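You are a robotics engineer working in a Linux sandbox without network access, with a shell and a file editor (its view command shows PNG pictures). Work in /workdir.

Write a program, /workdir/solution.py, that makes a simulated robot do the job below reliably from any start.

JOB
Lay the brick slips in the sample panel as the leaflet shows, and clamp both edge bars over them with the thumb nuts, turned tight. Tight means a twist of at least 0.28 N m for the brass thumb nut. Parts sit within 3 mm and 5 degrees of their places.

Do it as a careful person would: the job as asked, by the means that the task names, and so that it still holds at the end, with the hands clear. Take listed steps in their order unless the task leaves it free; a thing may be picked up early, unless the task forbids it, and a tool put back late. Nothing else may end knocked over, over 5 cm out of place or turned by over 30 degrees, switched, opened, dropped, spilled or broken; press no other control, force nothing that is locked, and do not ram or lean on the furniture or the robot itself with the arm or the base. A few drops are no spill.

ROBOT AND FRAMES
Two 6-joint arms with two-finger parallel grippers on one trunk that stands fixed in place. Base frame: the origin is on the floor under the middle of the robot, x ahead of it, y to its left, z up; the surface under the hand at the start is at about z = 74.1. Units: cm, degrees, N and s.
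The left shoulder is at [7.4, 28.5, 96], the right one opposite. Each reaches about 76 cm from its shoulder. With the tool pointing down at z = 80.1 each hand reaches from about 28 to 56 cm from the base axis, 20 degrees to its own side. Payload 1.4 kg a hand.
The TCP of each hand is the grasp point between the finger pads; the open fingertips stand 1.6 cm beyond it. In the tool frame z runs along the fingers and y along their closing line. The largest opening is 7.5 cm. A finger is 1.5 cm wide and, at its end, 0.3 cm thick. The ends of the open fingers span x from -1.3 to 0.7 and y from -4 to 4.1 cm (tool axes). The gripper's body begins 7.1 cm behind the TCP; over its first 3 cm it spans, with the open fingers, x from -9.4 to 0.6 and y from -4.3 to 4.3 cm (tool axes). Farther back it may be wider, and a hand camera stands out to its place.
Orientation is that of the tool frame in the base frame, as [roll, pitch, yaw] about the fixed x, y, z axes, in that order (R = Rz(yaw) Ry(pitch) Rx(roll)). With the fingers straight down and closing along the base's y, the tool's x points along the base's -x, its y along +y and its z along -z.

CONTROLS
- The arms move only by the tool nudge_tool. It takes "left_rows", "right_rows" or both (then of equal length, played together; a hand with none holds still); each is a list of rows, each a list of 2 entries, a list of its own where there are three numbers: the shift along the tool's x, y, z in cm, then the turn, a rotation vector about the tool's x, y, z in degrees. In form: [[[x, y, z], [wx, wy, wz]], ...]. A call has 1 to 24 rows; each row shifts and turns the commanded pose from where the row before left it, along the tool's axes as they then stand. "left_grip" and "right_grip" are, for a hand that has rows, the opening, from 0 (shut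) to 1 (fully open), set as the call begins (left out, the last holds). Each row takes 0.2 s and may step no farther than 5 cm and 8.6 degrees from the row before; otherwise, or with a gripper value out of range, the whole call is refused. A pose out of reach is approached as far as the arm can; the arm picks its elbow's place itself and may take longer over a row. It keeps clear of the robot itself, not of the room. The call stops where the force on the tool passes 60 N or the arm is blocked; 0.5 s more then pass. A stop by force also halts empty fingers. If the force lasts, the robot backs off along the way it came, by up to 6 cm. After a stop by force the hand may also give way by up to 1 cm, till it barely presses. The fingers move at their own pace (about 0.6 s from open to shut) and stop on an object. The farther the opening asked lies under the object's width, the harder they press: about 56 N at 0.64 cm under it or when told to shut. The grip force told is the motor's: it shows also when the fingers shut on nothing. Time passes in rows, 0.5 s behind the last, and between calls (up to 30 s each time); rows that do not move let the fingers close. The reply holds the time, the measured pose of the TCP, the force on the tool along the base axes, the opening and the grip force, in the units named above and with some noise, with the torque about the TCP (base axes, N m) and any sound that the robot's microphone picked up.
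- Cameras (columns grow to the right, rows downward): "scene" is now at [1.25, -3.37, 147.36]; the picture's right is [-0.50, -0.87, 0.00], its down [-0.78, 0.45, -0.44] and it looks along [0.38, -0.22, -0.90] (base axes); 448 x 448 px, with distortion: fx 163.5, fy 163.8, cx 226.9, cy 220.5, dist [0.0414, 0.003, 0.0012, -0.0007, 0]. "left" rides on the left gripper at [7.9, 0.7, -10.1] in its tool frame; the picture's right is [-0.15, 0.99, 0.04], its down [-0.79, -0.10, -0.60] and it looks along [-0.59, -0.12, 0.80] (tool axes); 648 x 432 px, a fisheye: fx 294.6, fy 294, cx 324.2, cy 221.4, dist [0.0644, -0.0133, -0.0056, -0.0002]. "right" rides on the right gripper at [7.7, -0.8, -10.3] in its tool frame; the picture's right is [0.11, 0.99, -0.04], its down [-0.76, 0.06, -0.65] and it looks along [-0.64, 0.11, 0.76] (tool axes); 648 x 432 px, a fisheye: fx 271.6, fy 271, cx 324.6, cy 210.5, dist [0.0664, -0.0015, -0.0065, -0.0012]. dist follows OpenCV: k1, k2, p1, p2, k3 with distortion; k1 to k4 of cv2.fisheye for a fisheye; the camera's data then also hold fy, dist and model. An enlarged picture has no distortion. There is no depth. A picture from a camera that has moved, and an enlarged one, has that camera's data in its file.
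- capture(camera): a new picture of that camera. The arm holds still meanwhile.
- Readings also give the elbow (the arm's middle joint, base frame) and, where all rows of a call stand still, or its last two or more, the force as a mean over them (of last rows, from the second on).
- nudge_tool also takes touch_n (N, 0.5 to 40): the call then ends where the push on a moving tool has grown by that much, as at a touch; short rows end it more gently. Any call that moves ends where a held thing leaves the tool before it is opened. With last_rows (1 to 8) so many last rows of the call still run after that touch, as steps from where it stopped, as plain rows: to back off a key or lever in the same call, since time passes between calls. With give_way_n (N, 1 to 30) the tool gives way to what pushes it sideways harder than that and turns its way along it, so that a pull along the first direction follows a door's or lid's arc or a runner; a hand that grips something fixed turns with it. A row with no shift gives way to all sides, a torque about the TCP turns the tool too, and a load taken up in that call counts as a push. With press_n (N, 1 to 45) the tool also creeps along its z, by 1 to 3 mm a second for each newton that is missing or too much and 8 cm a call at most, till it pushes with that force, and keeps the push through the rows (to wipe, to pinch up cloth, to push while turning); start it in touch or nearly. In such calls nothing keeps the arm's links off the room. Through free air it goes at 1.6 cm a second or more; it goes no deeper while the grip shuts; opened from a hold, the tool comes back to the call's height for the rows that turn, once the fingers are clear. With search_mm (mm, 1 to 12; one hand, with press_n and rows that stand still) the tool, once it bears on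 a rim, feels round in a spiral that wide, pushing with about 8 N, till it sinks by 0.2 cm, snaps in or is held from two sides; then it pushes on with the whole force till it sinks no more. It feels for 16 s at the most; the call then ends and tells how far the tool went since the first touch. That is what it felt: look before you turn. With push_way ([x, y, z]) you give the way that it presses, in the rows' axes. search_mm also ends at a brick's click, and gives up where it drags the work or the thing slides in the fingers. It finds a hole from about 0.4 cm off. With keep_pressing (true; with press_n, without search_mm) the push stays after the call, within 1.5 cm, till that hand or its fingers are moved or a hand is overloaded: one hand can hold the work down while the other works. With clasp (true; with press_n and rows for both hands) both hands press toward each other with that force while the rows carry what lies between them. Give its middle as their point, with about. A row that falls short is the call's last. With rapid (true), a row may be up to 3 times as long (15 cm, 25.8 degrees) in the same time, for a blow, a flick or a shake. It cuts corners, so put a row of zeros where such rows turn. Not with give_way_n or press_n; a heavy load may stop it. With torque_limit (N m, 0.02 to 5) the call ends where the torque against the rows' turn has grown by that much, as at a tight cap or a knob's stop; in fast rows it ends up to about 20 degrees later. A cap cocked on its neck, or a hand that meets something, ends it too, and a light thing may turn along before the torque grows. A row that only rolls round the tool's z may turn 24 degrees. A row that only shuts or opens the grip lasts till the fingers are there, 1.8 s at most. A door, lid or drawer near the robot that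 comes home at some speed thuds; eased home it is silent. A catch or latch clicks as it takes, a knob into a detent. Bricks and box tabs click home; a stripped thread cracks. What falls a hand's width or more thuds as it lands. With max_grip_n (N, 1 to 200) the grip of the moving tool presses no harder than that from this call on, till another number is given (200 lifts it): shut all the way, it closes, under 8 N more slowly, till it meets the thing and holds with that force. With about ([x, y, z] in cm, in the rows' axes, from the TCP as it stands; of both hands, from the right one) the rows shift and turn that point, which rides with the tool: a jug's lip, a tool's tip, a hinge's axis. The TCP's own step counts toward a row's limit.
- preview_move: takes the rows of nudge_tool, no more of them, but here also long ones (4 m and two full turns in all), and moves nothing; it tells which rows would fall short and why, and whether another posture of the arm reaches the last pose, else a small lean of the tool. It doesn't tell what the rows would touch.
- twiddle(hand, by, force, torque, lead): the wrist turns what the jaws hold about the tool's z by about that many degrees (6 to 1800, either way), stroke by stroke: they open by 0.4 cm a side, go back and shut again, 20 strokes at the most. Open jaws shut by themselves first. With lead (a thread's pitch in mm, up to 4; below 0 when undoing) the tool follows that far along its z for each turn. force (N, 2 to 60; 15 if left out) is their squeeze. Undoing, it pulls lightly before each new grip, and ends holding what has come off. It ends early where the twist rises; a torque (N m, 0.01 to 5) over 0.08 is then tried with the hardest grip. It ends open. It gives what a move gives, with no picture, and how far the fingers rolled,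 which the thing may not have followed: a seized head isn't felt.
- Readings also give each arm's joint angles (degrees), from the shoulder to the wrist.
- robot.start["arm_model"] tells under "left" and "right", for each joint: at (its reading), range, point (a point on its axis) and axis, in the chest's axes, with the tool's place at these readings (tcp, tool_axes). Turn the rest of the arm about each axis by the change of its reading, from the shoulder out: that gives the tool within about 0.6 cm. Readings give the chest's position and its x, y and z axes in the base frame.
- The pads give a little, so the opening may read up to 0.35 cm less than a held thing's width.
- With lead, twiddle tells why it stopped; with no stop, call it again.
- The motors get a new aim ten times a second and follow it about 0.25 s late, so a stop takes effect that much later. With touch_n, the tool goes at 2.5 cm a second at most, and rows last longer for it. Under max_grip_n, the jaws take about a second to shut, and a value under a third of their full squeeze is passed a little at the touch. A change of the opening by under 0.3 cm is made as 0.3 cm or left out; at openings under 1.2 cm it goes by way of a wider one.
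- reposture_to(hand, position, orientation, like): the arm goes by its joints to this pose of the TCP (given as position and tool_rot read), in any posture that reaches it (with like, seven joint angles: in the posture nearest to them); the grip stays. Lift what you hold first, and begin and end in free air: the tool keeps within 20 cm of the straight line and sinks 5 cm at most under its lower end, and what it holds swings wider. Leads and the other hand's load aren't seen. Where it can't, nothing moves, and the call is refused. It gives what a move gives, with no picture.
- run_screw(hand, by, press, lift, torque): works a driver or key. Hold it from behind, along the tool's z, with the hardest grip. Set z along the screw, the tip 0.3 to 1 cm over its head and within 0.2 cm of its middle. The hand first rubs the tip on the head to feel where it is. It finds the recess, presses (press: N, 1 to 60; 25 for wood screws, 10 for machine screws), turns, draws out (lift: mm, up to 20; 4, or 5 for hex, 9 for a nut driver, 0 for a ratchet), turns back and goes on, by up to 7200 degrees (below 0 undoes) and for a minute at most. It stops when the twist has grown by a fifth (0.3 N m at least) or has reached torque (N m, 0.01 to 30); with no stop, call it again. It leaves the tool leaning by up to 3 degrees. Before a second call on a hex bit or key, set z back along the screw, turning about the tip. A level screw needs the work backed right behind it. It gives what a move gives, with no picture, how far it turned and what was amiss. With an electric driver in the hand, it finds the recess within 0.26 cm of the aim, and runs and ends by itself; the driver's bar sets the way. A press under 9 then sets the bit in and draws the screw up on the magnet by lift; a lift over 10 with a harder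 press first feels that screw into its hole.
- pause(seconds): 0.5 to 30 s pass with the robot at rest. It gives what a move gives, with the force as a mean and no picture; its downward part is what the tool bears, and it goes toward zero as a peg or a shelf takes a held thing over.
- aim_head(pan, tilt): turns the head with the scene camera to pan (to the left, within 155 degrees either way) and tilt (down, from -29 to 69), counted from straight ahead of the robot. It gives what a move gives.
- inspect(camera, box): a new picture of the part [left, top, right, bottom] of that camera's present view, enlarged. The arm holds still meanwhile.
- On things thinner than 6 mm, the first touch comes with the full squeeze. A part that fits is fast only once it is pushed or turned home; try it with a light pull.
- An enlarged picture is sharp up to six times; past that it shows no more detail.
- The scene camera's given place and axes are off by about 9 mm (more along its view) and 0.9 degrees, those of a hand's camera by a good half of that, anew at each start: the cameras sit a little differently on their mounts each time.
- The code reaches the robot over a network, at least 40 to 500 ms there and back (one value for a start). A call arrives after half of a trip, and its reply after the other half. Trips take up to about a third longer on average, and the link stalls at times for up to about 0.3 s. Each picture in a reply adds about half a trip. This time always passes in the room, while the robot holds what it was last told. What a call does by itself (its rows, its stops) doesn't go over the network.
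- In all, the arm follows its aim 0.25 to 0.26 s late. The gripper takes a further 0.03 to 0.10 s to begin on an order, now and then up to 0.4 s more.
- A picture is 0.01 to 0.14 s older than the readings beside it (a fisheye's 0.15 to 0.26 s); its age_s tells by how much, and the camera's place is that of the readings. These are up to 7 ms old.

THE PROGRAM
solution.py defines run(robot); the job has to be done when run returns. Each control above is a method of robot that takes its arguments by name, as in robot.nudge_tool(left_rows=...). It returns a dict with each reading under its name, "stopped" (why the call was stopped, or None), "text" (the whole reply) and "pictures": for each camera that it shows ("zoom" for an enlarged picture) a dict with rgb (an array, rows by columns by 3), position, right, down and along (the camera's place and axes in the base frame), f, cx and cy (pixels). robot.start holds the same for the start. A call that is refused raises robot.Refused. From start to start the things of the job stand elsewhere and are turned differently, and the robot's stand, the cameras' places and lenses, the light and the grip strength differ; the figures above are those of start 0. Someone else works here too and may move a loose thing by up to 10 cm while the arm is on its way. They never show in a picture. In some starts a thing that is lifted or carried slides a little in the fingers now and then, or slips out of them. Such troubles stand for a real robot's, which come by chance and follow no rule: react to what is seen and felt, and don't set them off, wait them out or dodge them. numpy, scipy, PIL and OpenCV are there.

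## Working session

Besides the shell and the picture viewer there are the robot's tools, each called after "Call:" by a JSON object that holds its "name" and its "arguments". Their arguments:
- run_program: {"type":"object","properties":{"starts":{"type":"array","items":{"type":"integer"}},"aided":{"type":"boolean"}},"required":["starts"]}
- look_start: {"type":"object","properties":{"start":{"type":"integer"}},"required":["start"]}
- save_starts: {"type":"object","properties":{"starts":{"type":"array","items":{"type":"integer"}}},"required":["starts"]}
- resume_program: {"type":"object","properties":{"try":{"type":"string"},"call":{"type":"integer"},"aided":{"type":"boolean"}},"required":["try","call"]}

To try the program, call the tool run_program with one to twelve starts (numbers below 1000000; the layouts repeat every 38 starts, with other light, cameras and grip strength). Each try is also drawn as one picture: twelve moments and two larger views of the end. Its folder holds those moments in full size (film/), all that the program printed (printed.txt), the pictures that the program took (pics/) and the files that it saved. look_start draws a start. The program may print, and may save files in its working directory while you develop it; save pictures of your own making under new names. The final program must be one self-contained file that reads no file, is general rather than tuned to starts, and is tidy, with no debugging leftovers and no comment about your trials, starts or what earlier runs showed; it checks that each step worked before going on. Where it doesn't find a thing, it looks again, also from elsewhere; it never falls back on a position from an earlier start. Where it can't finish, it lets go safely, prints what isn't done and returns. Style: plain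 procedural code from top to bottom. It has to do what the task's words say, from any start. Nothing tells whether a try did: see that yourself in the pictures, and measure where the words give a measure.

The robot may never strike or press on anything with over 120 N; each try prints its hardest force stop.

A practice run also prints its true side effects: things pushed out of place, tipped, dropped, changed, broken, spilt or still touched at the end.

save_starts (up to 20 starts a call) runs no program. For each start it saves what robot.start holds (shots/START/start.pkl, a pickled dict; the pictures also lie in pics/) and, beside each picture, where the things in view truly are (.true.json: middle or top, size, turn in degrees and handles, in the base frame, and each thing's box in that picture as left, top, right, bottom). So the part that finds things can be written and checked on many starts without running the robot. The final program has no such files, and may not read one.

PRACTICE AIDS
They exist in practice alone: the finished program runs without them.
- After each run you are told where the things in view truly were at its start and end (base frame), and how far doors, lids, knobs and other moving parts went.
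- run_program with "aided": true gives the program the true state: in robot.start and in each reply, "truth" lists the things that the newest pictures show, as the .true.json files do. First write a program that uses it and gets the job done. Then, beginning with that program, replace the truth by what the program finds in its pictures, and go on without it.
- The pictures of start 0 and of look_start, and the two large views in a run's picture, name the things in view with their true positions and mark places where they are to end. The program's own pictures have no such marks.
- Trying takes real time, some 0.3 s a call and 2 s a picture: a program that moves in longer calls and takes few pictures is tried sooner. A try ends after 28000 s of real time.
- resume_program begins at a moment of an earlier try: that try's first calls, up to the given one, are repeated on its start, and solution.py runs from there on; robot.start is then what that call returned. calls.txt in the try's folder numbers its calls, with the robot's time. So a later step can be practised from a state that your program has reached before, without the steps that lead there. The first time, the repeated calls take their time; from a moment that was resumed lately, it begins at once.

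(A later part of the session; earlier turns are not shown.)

```bash
cd /workdir && ls . src exp tools dev && wc -l src/* && cat src/a_geom.py
```

```text
.:
dev
exp
layouts.txt
pics
runs
shots
solution.py
src
start0
tools

dev:
hooks.py

exp:
base.py
e1.py
e2.py
e3.py
e4.py
x0.py
x1.py
x2.py
x3.py
x4.py
x5.py
x6.py
x7.py
x8.py
x9.py

src:
a_geom.py
b_vision.py
d_plan.py
e_arm.py
f_skills.py

tools:
cases.py
ed.py
fits.py
fr.py
lg.sh
mk.sh
mont.py
simplan.py
truth.py
v0.py
v1.py
  188 src/a_geom.py
  238 src/b_vision.py
  260 src/d_plan.py
  190 src/e_arm.py
  171 src/f_skills.py
 1047 total
"""Lays the brick slips in the sample panel and clamps the edge bars with the thumb nuts.

The head camera finds the panel and the parts. Each arm is then calibrated on the panel with its
own camera, which also guides every grip and every placing and checks the result.
Units are cm and degrees; a pose is a 4 x 4 matrix. A part's own frame lies in the middle of its
underside, with x along its length.
"""
import cv2
import numpy as np
from scipy.optimize import least_squares
from scipy.spatial.transform import Rotation

# The kit at scale 1. Its true scale is measured.
SIZE = {"yellow slip": (19.4, 5.7, 1.5), "red slip": (19.4, 5.7, 1.5), "half slip": (9.2, 5.7, 1.5),
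        "edge bar": (20.0, 3.8, 1.0), "thumb nut": (2.6, 2.6, 1.5),
        "panel": (45.2, 20.8, 1.86), "rail": (2.32, 20.8, 2.6)}
RAIL_X, STUD_X, STUD_TOP, POCKET_RIM, POCKET_PLAY = 21.46, 21.2, 4.4, 1.6, 0.14
# The leaflet's steps in their order: part, place on the panel, turn.
SEATS = ([("yellow slip", (x, 0, 1.1), 0) for x in (-10.2, 10.2)]
         + [("red slip", (0, y, 1.1), 0) for y in (-6.7, 6.7)]
         + [("half slip", (x, y, 1.1), 0) for x in (-15.3, 15.3) for y in (-6.7, 6.7)]
         + [("edge bar", (x, 0, 2.6), 90) for x in (-STUD_X, STUD_X)]
         + [("thumb nut", (x, 0, 3.6), 0) for x in (-STUD_X, STUD_X)])

# The robot.
SIDE = {"left": 1, "right": -1}
JOINT_RANGE = np.array([[-148, 173], [-88, 118], [2, 175], [-88, 88], [2, 178], [-118, 118]])
WRIST_TO_TCP = np.array([4.4, 0, 16.63])
FINGERTIP = np.array([0, 0, 1.6])
FULL_OPENING = 7.5
BASE_PLAY = 0.16
JOINT_DRAG = np.array([0.18, 0.52, 0.1, 0.23, 0.21, 0.33])
JOINT_GIVE = np.degrees(1 / np.array([80, 80, 80, 10, 10, 10]))  # degrees for each N m
DOWN = np.diag([-1.0, 1.0, -1.0, 1.0])

# What is known of the room and of each arm; run() fills both.
world = {}
arms = {}


class Trouble(Exception):
    """A step did not work."""


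# ---------------------------------------------------------------- geometry

def pose(place=(0, 0, 0), turn=(0, 0, 0)):
    """Poses from places and rotation vectors."""
    place, turn = np.broadcast_arrays(np.asarray(place, float), np.asarray(turn, float))
    T = np.zeros(place.shape[:-1] + (4, 4))
    T[..., :3, :3] = Rotation.from_rotvec(np.radians(turn.reshape(-1, 3))).as_matrix().reshape(place.shape + (3,))
    T[..., :3, 3] = place
    T[..., 3, 3] = 1
    return T


def xyz(x=0, y=0, z=0):
    return np.stack(np.broadcast_arrays(x, y, z), -1).astype(float)


def inv(T):
    return np.linalg.inv(T)


def length(v):
    return np.linalg.norm(v, axis=-1)


def apply(T, points):
    """Points carried by one pose, or by each of many."""
    return np.asarray(points, float) @ np.swapaxes(T[..., :3, :3], -1, -2) + (T[..., None, :3, 3] if T.ndim > 2 else T[:3, 3])


def turn_of(T):
    return Rotation.from_matrix(T[..., :3, :3].reshape(-1, 3, 3)).as_rotvec(degrees=True).reshape(T.shape[:-2] + (3,))


def heading(T):
    return np.degrees(np.arctan2(T[..., 1, 0], T[..., 0, 0]))


def slant(T):
    return np.degrees(np.arccos(np.minimum(np.abs(T[..., 2, 2]), 1)))


def gap(A, B):
    """The shift and the turn that lead from A to B, along the outer axes."""
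    return np.concatenate([B[..., :3, 3] - A[..., :3, 3], turn_of(B @ inv(A))], -1)


def stepped(T, step):
    """T after a shift and a turn as gap() gives them."""
    return pose(T[..., :3, 3] + step[..., :3], step[..., 3:]) @ pose(-T[..., :3, 3]) @ T


def raised(T, by):
    return pose(xyz(z=by)) @ T


def size_of(kind):
    return np.array(SIZE[kind]) * world["scale"]


def corners(kind, margin=0.0):
    """The corners of a part's box: four below, then four on top."""
    x, y, z = size_of(kind) * [0.5, 0.5, 1] + [margin, margin, 0]
    return np.array([(a * x, b * y, c * z) for c in (0, 1) for a, b in ((-1, -1), (1, -1), (1, 1), (-1, 1))])


def seat_pose(seat):
    """A seat in the panel's frame."""
    _, place, turn = SEATS[seat]
    return pose(np.array(place) * world["scale"], (0, 0, turn))


def table_height():
    return world["panel"][2, 3]


# ---------------------------------------------------------------- the arm's kinematics

def shoulder(hand):
    return np.array([6.0, 30.0 * SIDE[hand], 96.0])


def link_poses(hand, joints):
    """The poses of the six joints and, last, of the tool."""
    side = SIDE[hand]
    links = ((shoulder(hand), (0, 0, -side)), ((2, 0, 0), (0, 1, 0)), ((0, 0, 26.4), (0, 1, 0)),
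             ((-6, 0, 24.5), (0, 1, 0)), ((0, 0, 7.4), (-side, 0, 0)), ((0, 0, 0), (0, 0, -side)))
    angles = joints - [0, 0, 0, 0, 90, 0]
    chain = [np.eye(4)]
    for i, (offset, axis) in enumerate(links):
        chain.append(chain[-1] @ pose(offset, angles[..., i, None] * axis))
    return chain[1:] + [chain[-1] @ pose(WRIST_TO_TCP)]


def joints_for(hand, T):
    """Joint angles for tool poses, and how much stretch the arm has to spare there."""
    side, R = SIDE[hand], T[..., :3, :3]
    wrist = T[..., :3, 3] - R @ WRIST_TO_TCP - shoulder(hand)
    swing = np.arctan2(wrist[..., 1], wrist[..., 0])
    cos, sin = np.cos(swing), np.sin(swing)
    across = R[..., 1, :] * cos[..., None] - R[..., 0, :] * sin[..., None]
    pitch = np.arctan2(R[..., 0, 2] * cos + R[..., 1, 2] * sin, R[..., 2, 2]) % (2 * np.pi)
    out, up = length(wrist[..., :2]) - 2 - 7.4 * np.sin(pitch), wrist[..., 2] - 7.4 * np.cos(pitch)
    span, upper, fore = np.hypot(out, up), 26.4, np.hypot(24.5, 6)
    bend = np.arccos(np.clip((span ** 2 - upper ** 2 - fore ** 2) / (2 * upper * fore), -1, 1))
    lean = np.arctan2(out, up) - np.arctan2(fore * np.sin(bend), upper + fore * np.cos(bend))
    elbow = bend + np.arctan2(6, 24.5)
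    angles = [-side * swing, lean, elbow, pitch - lean - elbow,
              np.pi / 2 + side * np.arcsin(np.clip(across[..., 2], -1, 1)),
              -side * np.arctan2(across[..., 0], across[..., 1])]
    return np.degrees(np.stack(angles, -1)), upper + fore - span


# An arm's errors: six joint zeros, the sag of three joints, the place and tilt of its foot, and
# the place and tilt of its hand. This is how large each may be.
ERROR_SPREAD = np.array([2, 1, 1, 2, 2.5, 2.5, 0.6, 0.6, 1, 2, 2, 2, 0.6, 0.8, 0.4, 0.3, 0.4, 0.6, 0.6])


def joint_errors(errors, joints):
    upper, fore, wrist = np.moveaxis(np.radians(np.cumsum(joints[..., 1:4], -1)), -1, 0)
    levers = np.stack([26.4 * np.sin(upper), 24.5 * np.sin(fore) - 6 * np.cos(fore), 12 * np.sin(wrist)], -1)
    total = errors[:6] + np.zeros_like(joints)
    total[..., 1:4] += errors[6:9] * np.cumsum(levers[..., ::-1], -1)[..., ::-1] / 30
    return total


def end_errors(hand, errors):
    foot = pose(shoulder(hand) + errors[9:12], xyz(*errors[12:14])) @ pose(-shoulder(hand))
    return foot, pose(errors[14:17], xyz(*errors[17:19]))


def true_pose(hand, errors, joints):
    """Where the fingers are when the joints read so."""
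    foot, tool = end_errors(hand, errors)
    return foot @ link_poses(hand, joints + joint_errors(errors, joints))[-1] @ tool


def readings_for(hand, T):
    """What the joints have to read for the fingers to be at T, and the stretch to spare."""
    errors = arms[hand]["errors"]
    foot, tool = end_errors(hand, errors)
    joints, spare = joints_for(hand, inv(foot) @ T @ inv(tool))
    return joints - joint_errors(errors, joints - joint_errors(errors, joints)), spare
```

```bash
cd /workdir && cat src/b_vision.py
```

```text
# ---------------------------------------------------------------- pictures

# How the picture is expected to change across an edge, outward, in the channels of channels().
ANY, DARKER, SHADED, LIGHTER, COLDER = (0, 0, 0), (-1, 0, 0), (-1, 0.5, 0), (1, 0, 0), (0, -1, -0.5)


def channels(rgb):
    """Log brightness, red against blue, and red against green."""
    log = np.log(cv2.GaussianBlur(rgb.astype(np.float32), (0, 0), 0.7) + 30)
    return np.dstack([log @ np.float32([0.3, 0.55, 0.15]), log[..., 0] - log[..., 2], 1.5 * (log[..., 0] - log[..., 1])])


def prepared(picture):
    """A picture with its camera's stated pose, its channels and a mask of the usable pixels."""
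    camera = pose(picture["position"])
    camera[:3, :3] = Rotation.from_matrix(np.transpose([picture["right"], picture["down"], picture["along"]])).as_matrix()
    return dict(picture, camera=camera, channels=channels(picture["rgb"]), usable=np.ones(picture["rgb"].shape[:2], np.uint8))


def project(picture, points):
    """The pixels at which points of the room are seen."""
    x, y, z = np.moveaxis(apply(inv(picture["camera"]), points), -1, 0)
    if picture.get("model") == "fisheye":
        radius = np.hypot(x, y) + 1e-9
        angle = np.minimum(np.arctan2(radius, z), 1.45)
        gain = angle * np.polyval([*picture["dist"][3::-1], 1], angle ** 2) / radius
    else:
        gain = 1 / np.maximum(z, 1e-3)
    return np.stack([picture["cx"] + picture["f"] * gain * x, picture["cy"] + picture.get("fy", picture["f"]) * gain * y], -1)


def sample(image, pixels):
    """An image's values at a two-dimensional array of pixels; zero outside."""
    return cv2.remap(image, pixels.astype(np.float32), None, cv2.INTER_LINEAR)


def blot(picture, points, margin):
    """Takes what a convex body hides out of the usable pixels."""
    hull = cv2.convexHull(np.int32(np.round(np.clip(project(picture, points), -3000, 3000))))
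    cv2.fillConvexPoly(picture["usable"], hull, 0)
    cv2.polylines(picture["usable"], [hull], True, 0, 2 * margin + 1)


# ---------------------------------------------------------------- edge models
# A model is an array with a row for each edge point: its place, the edge's direction, the outward
# direction, the change expected across it, and the group (0 or 1) that it is scored in.

def line(start, end, outward, change, group, spacing=0.6):
    start, end = np.array(start, float), np.array(end, float)
    count = max(1, round(length(end - start) / spacing))
    share = (np.arange(count)[:, None] + 0.5) / count
    rest = np.r_[(end - start) / length(end - start), outward, change, group]
    return np.c_[start + share * (end - start), np.tile(rest, (count, 1))]


def circle(middle, radius, outward, change, group, count):
    angle = np.arange(count) * 2 * np.pi / count
    spoke = xyz(np.cos(angle), np.sin(angle))
    return np.c_[middle + radius * spoke, xyz(-np.sin(angle), np.cos(angle)), outward * spoke,
                 np.tile(np.r_[change, group], (count, 1))]


def box_edges(kind, eye, outline=ANY, with_foot=False):
    """The top edges of a box. A side that faces the eye shows in shade, and may show its foot."""
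    box, rows = corners(kind), []
    for i in range(4):
        start, end, spacing = box[4 + i], box[4 + (i + 1) % 4], 0.35 if i % 2 else 0.6
        outward = np.cross(end - start, (0, 0, 1)) / length(end - start)
        facing = (eye - start) @ outward / abs(eye[2] - start[2])
        rows.append(line(start, end, outward, SHADED if facing > 0.07 else outline, i % 2, spacing))
        if with_foot and facing > 0.18:
            along, rounding = (end - start) / length(end - start), 0.035 * (xyz(z=1) - outward)
            rows += [line(box[i] + rounding, box[(i + 1) % 4] + rounding, outward, ANY, i % 2, 2 * spacing),
                     line(box[i], start, -along, ANY, 1 - i % 2, 0.15 / min(facing, 0.7)),
                     line(box[(i + 1) % 4], end, along, ANY, 1 - i % 2, 0.15 / min(facing, 0.7))]
    return np.vstack(rows)


def nut_edges(eye):
    radius, _, height = size_of("thumb nut") * [0.5, 0.5, 1]
    rim = circle((0, 0, height), 0.96 * radius, 1, ANY, 0, 28)
    toward = xyz(*eye[:2]) / length(eye[:2])
    rows = [rim[rim[:, 6:9] @ toward < 0], circle((0, 0, height), 0.46 * world["scale"], -1, DARKER, 1, 14)]
    for way in (-1, 1):
        out = way * np.cross(toward, (0, 0, 1))
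        rows.append(line(radius * out + (0, 0, 0.15), radius * out + (0, 0, height - 0.15), out, ANY, 0, 0.3))
    return np.vstack(rows)


def part_edges(kind, eye, loose):
    if kind == "thumb nut":
        return nut_edges(eye)
    rows, scale = [box_edges(kind, eye, ANY, loose)], world["scale"]
    if kind == "edge bar":
        rows += [circle(xyz(x, 0, 0.95) * scale, radius * scale, -1, ANY, 1, 10)
                 for x, radius in ((-7, 0.39), (0, 0.49), (7, 0.39))]
    return np.vstack(rows)


def carried(edges, T):
    turned = [edges[:, i:i + 3] @ T[:3, :3].T for i in (3, 6)]
    return np.c_[apply(T, edges[:, :3]), turned[0], turned[1], edges[:, 9:]]


def unhidden(edges, eye, solids):
    """The edge points that none of the solids, given as (kind, pose), hides from the eye."""
    for kind, T in solids:
        start, box = apply(inv(T), eye), corners(kind, 0.12)
        way = apply(inv(T), edges[:, :3]) - start + 1e-9
        low, high = (box[0] - start) / way, (box[6] + (0, 0, 0.1) - start) / way
        enter, leave = np.minimum(low, high).max(1), np.maximum(low, high).min(1)
        edges = edges[(enter > leave) | (enter > 1) | (leave < 0)]
    return edges


def panel_solids():
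    """The rails and the parts that are in place, in the panel's frame."""
    rails = [("rail", pose((way * RAIL_X * world["scale"], 0, 0))) for way in (-1, 1)]
    return rails + [(SEATS[seat][0], T) for seat, T in world["seated"].items()]


def panel_edges(eye):
    """The edges of the panel as far as it is built."""
    scale, rows = world["scale"], []
    for seat, (kind, place, _) in enumerate(SEATS[:8]):
        rim = corners(kind, POCKET_PLAY * scale)[:4] + xyz(*place[:2], POCKET_RIM) * scale
        for i in range(4):
            start, end = rim[i], rim[(i + 1) % 4]
            inward = np.cross((0, 0, 1), end - start) / length(end - start)
            if seat not in world["seated"] and (eye - start) @ inward > -0.8 * (eye[2] - start[2]):
                rows.append(line(start, end, inward, DARKER, i % 2, 0.7 if i % 2 else 1.2))
    border = box_edges("panel", eye)
    rows.append(border[border[:, 12] == 0][::2])
    solids = panel_solids()
    rows = [unhidden(np.vstack(rows), eye, solids)]
    for i, (kind, T) in enumerate(solids):
        if kind != "thumb nut":
            edges = carried(box_edges(kind, apply(inv(T), eye), COLDER if kind == "rail" else ANY), T)
            edges[:, 12] = np.abs(edges[:, 4]) > 0.7
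            rows.append(unhidden(edges[::2] if kind == "rail" else edges, eye, solids[:i] + solids[i + 1:]))
    return np.vstack(rows)


def finger_edges(_eye):
    """The outline of the open fingers, in the tool's frame."""
    outer = [(0.7, 3.95, 0.98), (0.7, 4.11, 0.04), (0.7, 4.3, -1), (0.7, 4.6, -2.05), (0.7, 5.03, -3.09), (0.7, 5.48, -4.14)]
    inner = [(-0.88, 3.75, 0.8), (-1.9, 3.75, -0.4), (-2.51, 3.75, -1.4), (-3.08, 3.75, -2.4), (-3.82, 3.75, -3.4)]
    tip = [(0.33, 4.0, 1.62), (0.33, 4.08, 1.62)]
    rows = []
    for mirror in ((1, -1, 1), (1, 1, 1)):
        for points, outward, spacing in ((outer, (0, 1, 0), 0.3), (inner, (0, -1, 0), 0.4), (tip, (0, 0, 1), 0.02)):
            points = np.multiply(points, mirror)
            rows += [line(a, b, np.multiply(outward, mirror), LIGHTER, mirror[1] > 0, spacing) for a, b in zip(points, points[1:])]
    return np.vstack(rows)


# ---------------------------------------------------------------- fitting a model to a picture

def edge_pixels(picture, T, edges, pivot):
    """Each edge point's pixel, its outward normal there, and how far along that normal it goes
    for each cm and degree that the model moves about the pivot."""
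    pixels = project(picture, apply(T, edges[:, :3]))
    rate = np.stack([(project(picture, apply(T, edges[:, :3] + 1e-3 * axis)) - pixels) / 1e-3 for axis in np.eye(3)], -1)
    along = np.einsum("nij,nj->ni", rate, edges[:, 3:6])
    normal = along[:, ::-1] * [1, -1] / (length(along)[:, None] + 1e-9)
    normal *= np.sign(np.einsum("ni,nij,nj->n", normal, rate, edges[:, 6:9]))[:, None]
    shift = np.einsum("ni,nij->nj", normal, rate)
    return pixels, normal, np.c_[shift, np.radians(np.cross(edges[:, :3] - pivot, shift))]


def edges_near(picture, pixels, normal, change, reach, tint):
    """Offsets and strengths of the strongest image edges along each normal, and where the
    search line is in view."""
    steps = np.arange(-reach - 2, reach + 3)
    track = pixels[:, None] + steps[:, None] * normal[:, None]
    beside = normal[:, None, ::-1] * [1.5, -1.5]
    profile = sum(sample(picture["channels"], track + i * beside) for i in (-1, 0, 1))
    slope = (profile[:, 2:] - profile[:, :-2]) / 6
    agreement = (slope * change[:, None]).sum(2)
    size = np.where(change[:, :1] != 0, np.maximum(agreement, 0), length(slope) * np.where(agreement >= 0, 1, 0.2))
    usable = (sample(picture["usable"], track - beside) & sample(picture["usable"], track + beside)) > 0
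    usable = usable[:, :-4] & usable[:, 4:]
    before, here, after = size[:, :-2], size[:, 1:-1], size[:, 2:]
    peak = (here > before) & (here >= after) & usable
    strength = peak * here ** 2 / (here ** 2 + 0.012 ** 2) * (0.6 + 0.4 * here / (here + 0.05))
    if tint is not None:
        strength *= 0.1 + 0.9 / (1 + (length(profile[:, :-4, 1:] / 3 - tint) / 0.2) ** 6)
    offset = np.where(peak, steps[2:-2] + 0.5 * (before - after) / np.minimum(before - 2 * here + after, -1e-9), 1e3)
    best = np.argsort(-strength, 1)[:, :6]
    return np.take_along_axis(offset, best, 1), np.take_along_axis(strength, best, 1), usable


def search_step(rate, offset, strength, so_far, width):
    """A narrowing random search for the move that lays the most model points on image edges."""
    random = np.random.default_rng(0)
    moves, step, spread = np.zeros((1, 6)), 1.2 * width, length(rate)
    grid = np.arange(-64, 65, dtype=np.float32)
    while step * np.median(spread) > 1:
        moves = np.r_[moves, moves[random.integers(len(moves), size=1000)] + step * random.normal(size=(1000, 6))]
        slack = np.maximum(0.6 * step * spread, 2.4)[:, None, None]
        worth = (strength[:, None] * np.maximum(0, 1 - np.abs(grid[:, None] - offset[:, None]) / slack)).max(2)
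        cell = np.clip(moves @ rate.T + 64.5, 0, 128).astype(int) + len(grid) * np.arange(len(rate))
        score = worth.ravel()[cell].mean(1) - 0.002 * ((moves + so_far) ** 2).sum(1)
        moves, step = moves[np.argsort(-score)[:30]], 0.55 * step
    return moves[0]


def fit(picture, guess, model, spread, pivot=(0, 0, 0), tint=None):
    """Lays an edge model on a picture. model(eye) gives its edges, and spread how far the guess
    may be off along and about its own axes. Gives the pose and a score from 0 to 1: the share of
    the edges in view that were found, in the worse of the two groups."""
    pivot, spread = np.array(pivot, float), np.array(spread, float)
    move, T = np.zeros(6), guess
    for width, slacks in ((1, (4, 3)), (0.3, (3, 2, 1.5)), (0.08, (2, 1.5)), (0, (1.5, 1, 1)), (0, (1, 1))):
        edges = model(apply(inv(T), picture["camera"][:3, 3]))
        if len(edges) < 8:
            return guess, 0.0
        pixels, normal, rate = edge_pixels(picture, T, edges, pivot)
        rate = rate * spread
        reach = int(4 + width * min(56, 3 * np.percentile(length(rate), 90)))
        offset, strength, usable = edges_near(picture, pixels, normal, edges[:, 9:12], reach, tint)
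        keep = usable.any(1)
        if keep.sum() < 8:
            return guess, 0.0
        rate, offset, strength = rate[keep], offset[keep], strength[keep]
        step, rows = search_step(rate, offset, strength, move, width), np.arange(len(rate))
        for slack in slacks:
            miss = offset - (rate @ step)[:, None]
            nearest = (strength * np.exp(-0.5 * (miss / (slack + 0.5)) ** 2)).argmax(1)
            miss = miss[rows, nearest]
            weight = strength[rows, nearest] * np.exp(-0.5 * (miss / slack) ** 2)
            step = step + np.linalg.solve(rate.T @ (rate * weight[:, None]) + np.eye(6), rate.T @ (weight * miss) - move - step)
        move = move + step
        T = guess @ pose(pivot + (move * spread)[:3], (move * spread)[3:]) @ pose(-pivot)
    in_view, group = usable[keep, reach], edges[keep, 12]
    return T, min(weight[in_view & (group == i)].sum() / max((in_view & (group == i)).sum(), 6) for i in (0, 1))
```

```bash
cd /workdir && cat src/d_plan.py
```

```text
# ---------------------------------------------------------------- free space

# Maps of the table have x along their rows and y along their columns.
MAP_CORNER, MAP_CELL, MAP_SHAPE = np.array([-10.0, -100.0]), 0.4, (280, 440)
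# The robot's trunk, and the front, side and top of the zone that its controller keeps the arms out of.
TRUNK = np.array([(x, y, 92.0) for x in (-10, 13.5) for y in (-40.5, 40.5)])
TRUNK_ZONE = np.array([16.3, 43.2, 94.3])
TRAVEL_HEIGHT = 8.5


def map_points():
    return MAP_CORNER + MAP_CELL * np.moveaxis(np.indices(MAP_SHAPE), 0, -1)


def map_value(grid, points):
    cell = np.clip(np.round((points[..., :2] - MAP_CORNER) / MAP_CELL).astype(int), 0, np.array(MAP_SHAPE) - 1)
    return grid[cell[..., 0], cell[..., 1]]


def map_patch(points):
    """The cells under a convex body."""
    cells = np.int32(np.round((points[:, :2] - MAP_CORNER) / MAP_CELL))[:, ::-1]
    return cv2.fillConvexPoly(np.zeros(MAP_SHAPE, np.uint8), cv2.convexHull(np.ascontiguousarray(cells)), 1) > 0


def disc(radius):
    return cv2.getStructuringElement(cv2.MORPH_ELLIPSE, (2 * round(radius) + 1,) * 2)


def map_obstacles(without=None):
    """Maps the height of everything over the table, as it is and with a margin round it."""
    bodies = [apply(part["pose"], corners(part["kind"])) for part in world["parts"] if part is not without]
    bodies += [apply(world["panel"] @ T, corners(kind)) for kind, T in panel_solids() + [("panel", np.eye(4))]]
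    heights = world["clutter"].copy()
    for body in bodies + [TRUNK]:
        heights = np.maximum(heights, map_patch(body) * (body[:, 2].max() - table_height()))
    world["heights"], world["heights with margin"] = heights, cv2.dilate(heights, disc(1.6 / MAP_CELL))
    world["room"] = (cv2.distanceTransform(np.uint8(heights == 0), cv2.DIST_L2, 5) - 0.5) * MAP_CELL


def room_round(kind, T):
    """How far a part at each of these poses would be from the nearest other thing."""
    x, y, _ = corners(kind)[2]
    footprint = xyz(*np.meshgrid(np.linspace(-x, x, int(2 + 1.3 * x)), np.linspace(-y, y, int(2 + y)))).reshape(-1, 3)
    return map_value(world["room"], apply(T, footprint)).min(-1)


def finger_points(opening):
    outline = [(0.6, 0.3, 1.6), (-0.8, 0.3, 1.5), (-2.0, 0.2, -0.3), (0.7, 0.5, 0), (-3.9, 0.3, -3.4), (0.7, 2.0, -4.7)]
    return np.array([(x, way * (y + opening / 2), z) for way in (-1, 1) for x, y, z in outline])


def body_points(hand, T, joints, opening):
    """The outermost points of the camera (four), the gripper and the wrist's motors, for each hand pose."""
    gripper = [(x, way * y, z) for x in (-9.4, -4.4, 0.6) for way in (-1, 1) for y, z in ((opening / 2 + 2.55, -5), (4.3, -7.3))]
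    camera = [arms[hand]["mount"][:3, 3] + (x, y, z) for x, z in ((0.9, 0.7), (2.4, -1.2)) for y in (-1.2, 1.2)]
    motors = [(-11, y, z) for y, z in ((0, 3), (0, -3), (3, 0), (-3, 0))] + [(x, y, z) for x, z in ((-5, 0), (-4, -8), (4, -8), (4, 2)) for y in (-4, 4)]
    wrist = pose(apply(T, [-WRIST_TO_TCP])[:, 0], xyz(z=-SIDE[hand] * joints[:, 0])) @ pose(turn=xyz(y=joints[:, 1:4].sum(1)))
    return np.concatenate([apply(T, camera + gripper), apply(wrist, motors)], 1)


def strain(hand, T, opening=FULL_OPENING, sink=0.5):
    """How awkward each hand pose is: infinite where it is out of reach or would touch something.
    The arm may have to be commanded lower by sink."""
    joints, spare = readings_for(hand, T)
    leeway = np.minimum(joints - JOINT_RANGE[:, 0], JOINT_RANGE[:, 1] - joints).min(-1)
    fine = (spare > 0.25) & (leeway > 2)
    cost = np.full(spare.shape, np.inf)
    T, joints, spare, leeway = T[fine], joints[fine], spare[fine], leeway[fine]
    fingers, body = apply(T, finger_points(opening)), body_points(hand, T, joints, opening)
    finger_room = (fingers[..., 2] - map_value(world["heights"], fingers)).min(-1) - table_height()
    body_room = (body[..., 2] - map_value(world["heights with margin"], body)).min(-1) - table_height()
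    near, trunk_room = T[:, 0, 3] < 36, np.full(len(T), 9.0)
    as_read = body_points(hand, link_poses(hand, joints[near])[-1], joints[near], opening)[:, 4:]
    as_read = xyz(as_read[..., 0], np.abs(as_read[..., 1]), as_read[..., 2] - sink)
    trunk_room[near] = (as_read - TRUNK_ZONE).max(-1).min(-1)
    awkward = (4 * np.exp(-spare) + 3 * np.exp(-leeway / 6) + np.maximum(spare - 30, 0) / 4
               + 6 * np.exp(-np.abs(body_room) / 1.2) + 6 * np.exp(-np.abs(trunk_room) / 0.6))
    cost[fine] = np.where((finger_room > -0.25) & (body_room > 0.8) & (trunk_room > 0.3), awkward, np.inf)
    return cost


def tip_pose(place, yaw=0, tilt=0, roll=0):
    """The hand with its fingertips at a place, pointing ahead along yaw by tilt from straight down."""
    return pose(place, xyz(z=yaw)) @ pose(turn=-xyz(y=tilt)) @ pose(turn=xyz(z=roll)) @ DOWN @ pose(-FINGERTIP)


def to_polar(hand, T):
    """A hand pose as seen from the shoulder: bearing, radius, height and turn from straight down."""
    tip = apply(T, FINGERTIP) - shoulder(hand)
    bearing = np.degrees(np.arctan2(tip[1], tip[0]))
    return np.r_[bearing, length(tip[:2]), tip[2], turn_of(pose(turn=(0, 0, -bearing)) @ T @ DOWN)]


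def from_polar(hand, polar):
    swing = pose(shoulder(hand), xyz(z=polar[..., 0]))
    return swing @ pose(xyz(polar[..., 1], 0, polar[..., 2]), polar[..., 3:]) @ DOWN @ pose(-FINGERTIP)


def lifted(T):
    """A hand pose raised to the height for travel."""
    tip_height = (T @ np.r_[FINGERTIP, 1])[..., 2] - table_height()
    return raised(T, np.maximum(TRAVEL_HEIGHT - tip_height, 0))


def sweep(hand, stops):
    """Closely spaced hand poses through stops given in polar form."""
    legs = []
    for start, end in zip(stops, stops[1:]):
        count = int(1 + length((end - start) / [3.5, 3, 2, 7, 7, 7]))
        legs.append(start + (end - start) * np.arange(1, count + 1)[:, None] / count)
    return from_polar(hand, np.vstack(legs))


def route(hand, start, goal, opening):
    """A free way from one hand pose to another: up, round the shoulder, and down."""
    first, last = to_polar(hand, lifted(start)), to_polar(hand, lifted(goal))
    detours = [[]]
    for rise in (0, 6):
        for radius in (48, 40, 32, 25):
            for upright in (1, 0):
                detours.append([np.r_[end[0], radius, max(first[2], last[2]) + rise, end[3:] * upright] for end in (first, last)])
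    costs = []
    for detour in detours:
        strains = strain(hand, sweep(hand, [first] + detour + [last]), opening)
        tight_start = np.isfinite(strains).argmax()
        costs.append(100 * tight_start + (strains[tight_start:] + 1).sum())
    if min(costs) > 1000:
        raise Trouble("there is no free way for the arm")
    return sweep(hand, [to_polar(hand, start), first] + detours[np.argmin(costs)] + [last, to_polar(hand, goal)])


# ---------------------------------------------------------------- choosing grips

# How far the fingertips go below a part's top, and where along it they may hold it. A long slip
# is held toward the end nearer the hand's camera, so that this end stays in view.
GRIP_DEPTH = {"yellow slip": 0.9, "red slip": 0.9, "half slip": 0.85, "edge bar": 0.75, "thumb nut": 1.15}
GRIP_PLACES = {"yellow slip": (3.2, 4.5), "red slip": (3.2, 4.5), "half slip": (0.5, -1.5, 2.5),
               "edge bar": (0.5, -1.5, 2.5), "thumb nut": (0,)}


def grips_for(kind):
    """Hand poses in a part's frame, and how poor a grip each is."""
    turns = np.arange(0, 360, 15) if kind == "thumb nut" else (0, 180)
    turn, tilt, place = (a.ravel() for a in np.meshgrid(turns, (-20, -10, 0, 10, 18, 25, 31, 36), GRIP_PLACES[kind]))
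    tip = xyz(-place, 0, SIZE[kind][2] - GRIP_DEPTH[kind]) * world["scale"] + xyz(z=0.5 * np.abs(np.sin(np.radians(tilt))))
    return pose(turn=xyz(z=turn)) @ tip_pose(tip, 0, tilt), (tilt / 20) ** 2 + 0.5 * np.abs(place - GRIP_PLACES[kind][0])


def same_looks(kind):
    """The turns that leave a part as it was."""
    return pose(turn=xyz(z=np.arange(0, 360, 15 if kind == "thumb nut" else 180)))


def opening_for(kind):
    return min(size_of(kind)[1] + 1.5, FULL_OPENING)


def grip_strain(hand, T, opening, sink=0.5):
    """The strain of going down to hand poses from the height for travel."""
    cost = strain(hand, T, opening, sink)
    cost[cost < np.inf] += 0.5 * strain(hand, lifted(T[cost < np.inf]), opening)
    return cost


def seat_strain(hand, kind, seats, grips):
    """For each grip: the least strain of seating the part with it, and the seat and pose for that."""
    choices = [(seat, seat_pose(seat) @ turn) for seat in seats for turn in same_looks(kind)]
    hands = raised(world["panel"] @ np.array([T for _, T in choices])[:, None] @ grips, 1.0)
    costs = grip_strain(hand, hands, size_of(kind)[1])
    if kind == "thumb nut":
        for swing in (-25, 25):
            costs += strain(hand, hands @ pose(turn=(0, 0, swing)), size_of(kind)[1])
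        costs[:, slant(grips) > 1] = np.inf
    # Each arm takes the seats on its own side first.
    costs += np.array([[-0.15 * SIDE[hand] * (world["panel"][:3, :3] @ T[:3, 3])[1]] for _, T in choices])
    return costs.min(0), [choices[i] for i in costs.argmin(0)]


def free_spots(kind):
    """Poses on the bare table where a part can be put down for a new grip."""
    turns = (0,) if kind == "thumb nut" else np.arange(0, 360, 30)
    x, y, turn = (a.ravel() for a in np.meshgrid(np.arange(20, 62, 3), np.arange(-66, 45, 3), turns))
    spots = pose(xyz(x, y, table_height()), xyz(z=turn))
    return spots[(room_round(kind, spots) > 1.8) & map_value(world["table"], apply(spots, corners(kind))).all(1)]


def plan_move(part, seats, random):
    """The best next move for a part, straight to a seat or to a spot from which it can be seated:
    (cost, hand, grip, seat or None, pose there). random adds variety after failures."""
    kind = part["kind"]
    map_obstacles(part)
    grips, poor = grips_for(kind)
    take, put, plans = {}, {}, []
    for hand in SIDE:
        take[hand] = poor + grip_strain(hand, part["pose"] @ grips, opening_for(kind)) + random(len(grips)) + random(1)
        put[hand], where = seat_strain(hand, kind, seats, grips)
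        best = np.argmin(take[hand] + put[hand] + poor)
        plans.append(((take[hand] + put[hand] + poor)[best], hand, grips[best], *where[best]))
    spots = free_spots(kind)
    if min(plan[0] for plan in plans) > 6 and len(spots) and np.isfinite(list(take.values())).any():
        there = {hand: grip_strain(hand, spots[:, None] @ grips, opening_for(kind)) for hand in SIDE}
        onward = np.min([(there[hand] + 2 * poor + put[hand]).min(1) for hand in SIDE], 0)
        by_second_spot = [(there[hand] + poor + (there[hand] + onward[:, None]).min(0)).min(1) + 6 for hand in SIDE]
        onward = np.min([onward] + by_second_spot, 0) + 0.03 * length(spots[:, :3, 3] - part["pose"][:3, 3])
        for hand in SIDE:
            total = take[hand] + there[hand] + onward[:, None] + 6
            spot, best = np.unravel_index(total.argmin(), total.shape)
            plans.append((total[spot, best], hand, grips[best], None, spots[spot]))
    return min(plans, key=lambda plan: plan[0])


def plan_slide(part, random):
    """The first stroke of sliding a part, under the shut fingers, to where it can be gripped:
    (cost, hand, the hand's pose in the part's frame, shift)."""
    kind, start = part["kind"], part["pose"]
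    map_obstacles(part)

    def strokes(step, lengths):
        angle, far = np.meshgrid(np.radians(np.arange(0, 360, step)), lengths)
        return xyz(far * np.cos(angle), far * np.sin(angle)).reshape(-1, 3)

    def tightness(before, shifts):
        way = pose(before[:, None] + shifts[:, None] * np.linspace(0.1, 1, 10)[:, None]) @ start
        room = room_round(kind, way)
        free = (room.min(1) > min(0.5, room_round(kind, start) - 0.1)) & (room[:, -1] > 0.5)
        on_table = way[:, -1, 0, 3] > min(start[0, 3] - 0.1, 22)
        return np.where(free & on_table, length(shifts) * (0.15 + 0.5 * np.exp(-room).mean(1)), np.inf)

    first, second = strokes(6, (1.5, 3, 5, 8, 11, 15, 19, 23, 28)), strokes(45, (0, 3, 6, 10))[7:]
    cost = tightness(0 * first, first)
    first, cost = np.repeat(first[cost < np.inf], len(second), 0), np.repeat(cost[cost < np.inf], len(second))
    second = np.resize(second, first.shape)
    cost = cost + tightness(first, second) + 0.7 * second.any(1) + random(len(cost))
    first, second, cost = first[cost < np.inf], second[cost < np.inf], cost[cost < np.inf]
    ends, index = np.unique(np.round((first + second) / [1, 2, 1]) * [1, 2, 1], axis=0, return_inverse=True)
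    grips, poor = grips_for(kind)
    there = (pose(ends) @ start)[:, None] @ grips[poor < 2]
    cost += np.min([(grip_strain(hand, there, opening_for(kind) + 1) + poor[poor < 2]).min(1) for hand in SIDE], 0)[index]

    plans = [(np.inf, None, None, None)]
    tilt, roll = (a.ravel() for a in np.meshgrid((-30, -15, 0, 15, 30, 42, 50, 58, 64), np.arange(-105, 106, 15)))
    for _ in range(30):
        if not np.isfinite(cost).any():
            break
        best = cost.argmin()
        shift = first[best] * min(1, 12 / length(first[best]))
        # The fingertips press a little ahead of the middle, so that the part trails straight.
        ahead = np.clip(apply(inv(start), start[:3, 3] + 9 * shift), -0.11 * size_of(kind), 0.11 * size_of(kind))
        spot = apply(start, (ahead[0] * abs(start[:3, 0] @ shift) / length(shift), 0, size_of(kind)[2]))
        for hand in SIDE:
            bearing = to_polar(hand, tip_pose(spot))[0]
            presses = np.vstack([tip_pose(spot, yaw, tilt, roll) for yaw in (bearing, 0)])
            total = sum(grip_strain(hand, pose(share * shift) @ presses, 0, 3) for share in (0, 0.5, 1)) / 3
            total += np.tile((tilt / 40) ** 2 + (roll / 120) ** 2, 2) + random(len(total))
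            plans.append((total.min() + cost[best], hand, inv(start) @ presses[total.argmin()], shift))
        cost[length(first - first[best]) < 0.1 * length(first[best])] = np.inf
    return min(plans, key=lambda plan: plan[0])
```

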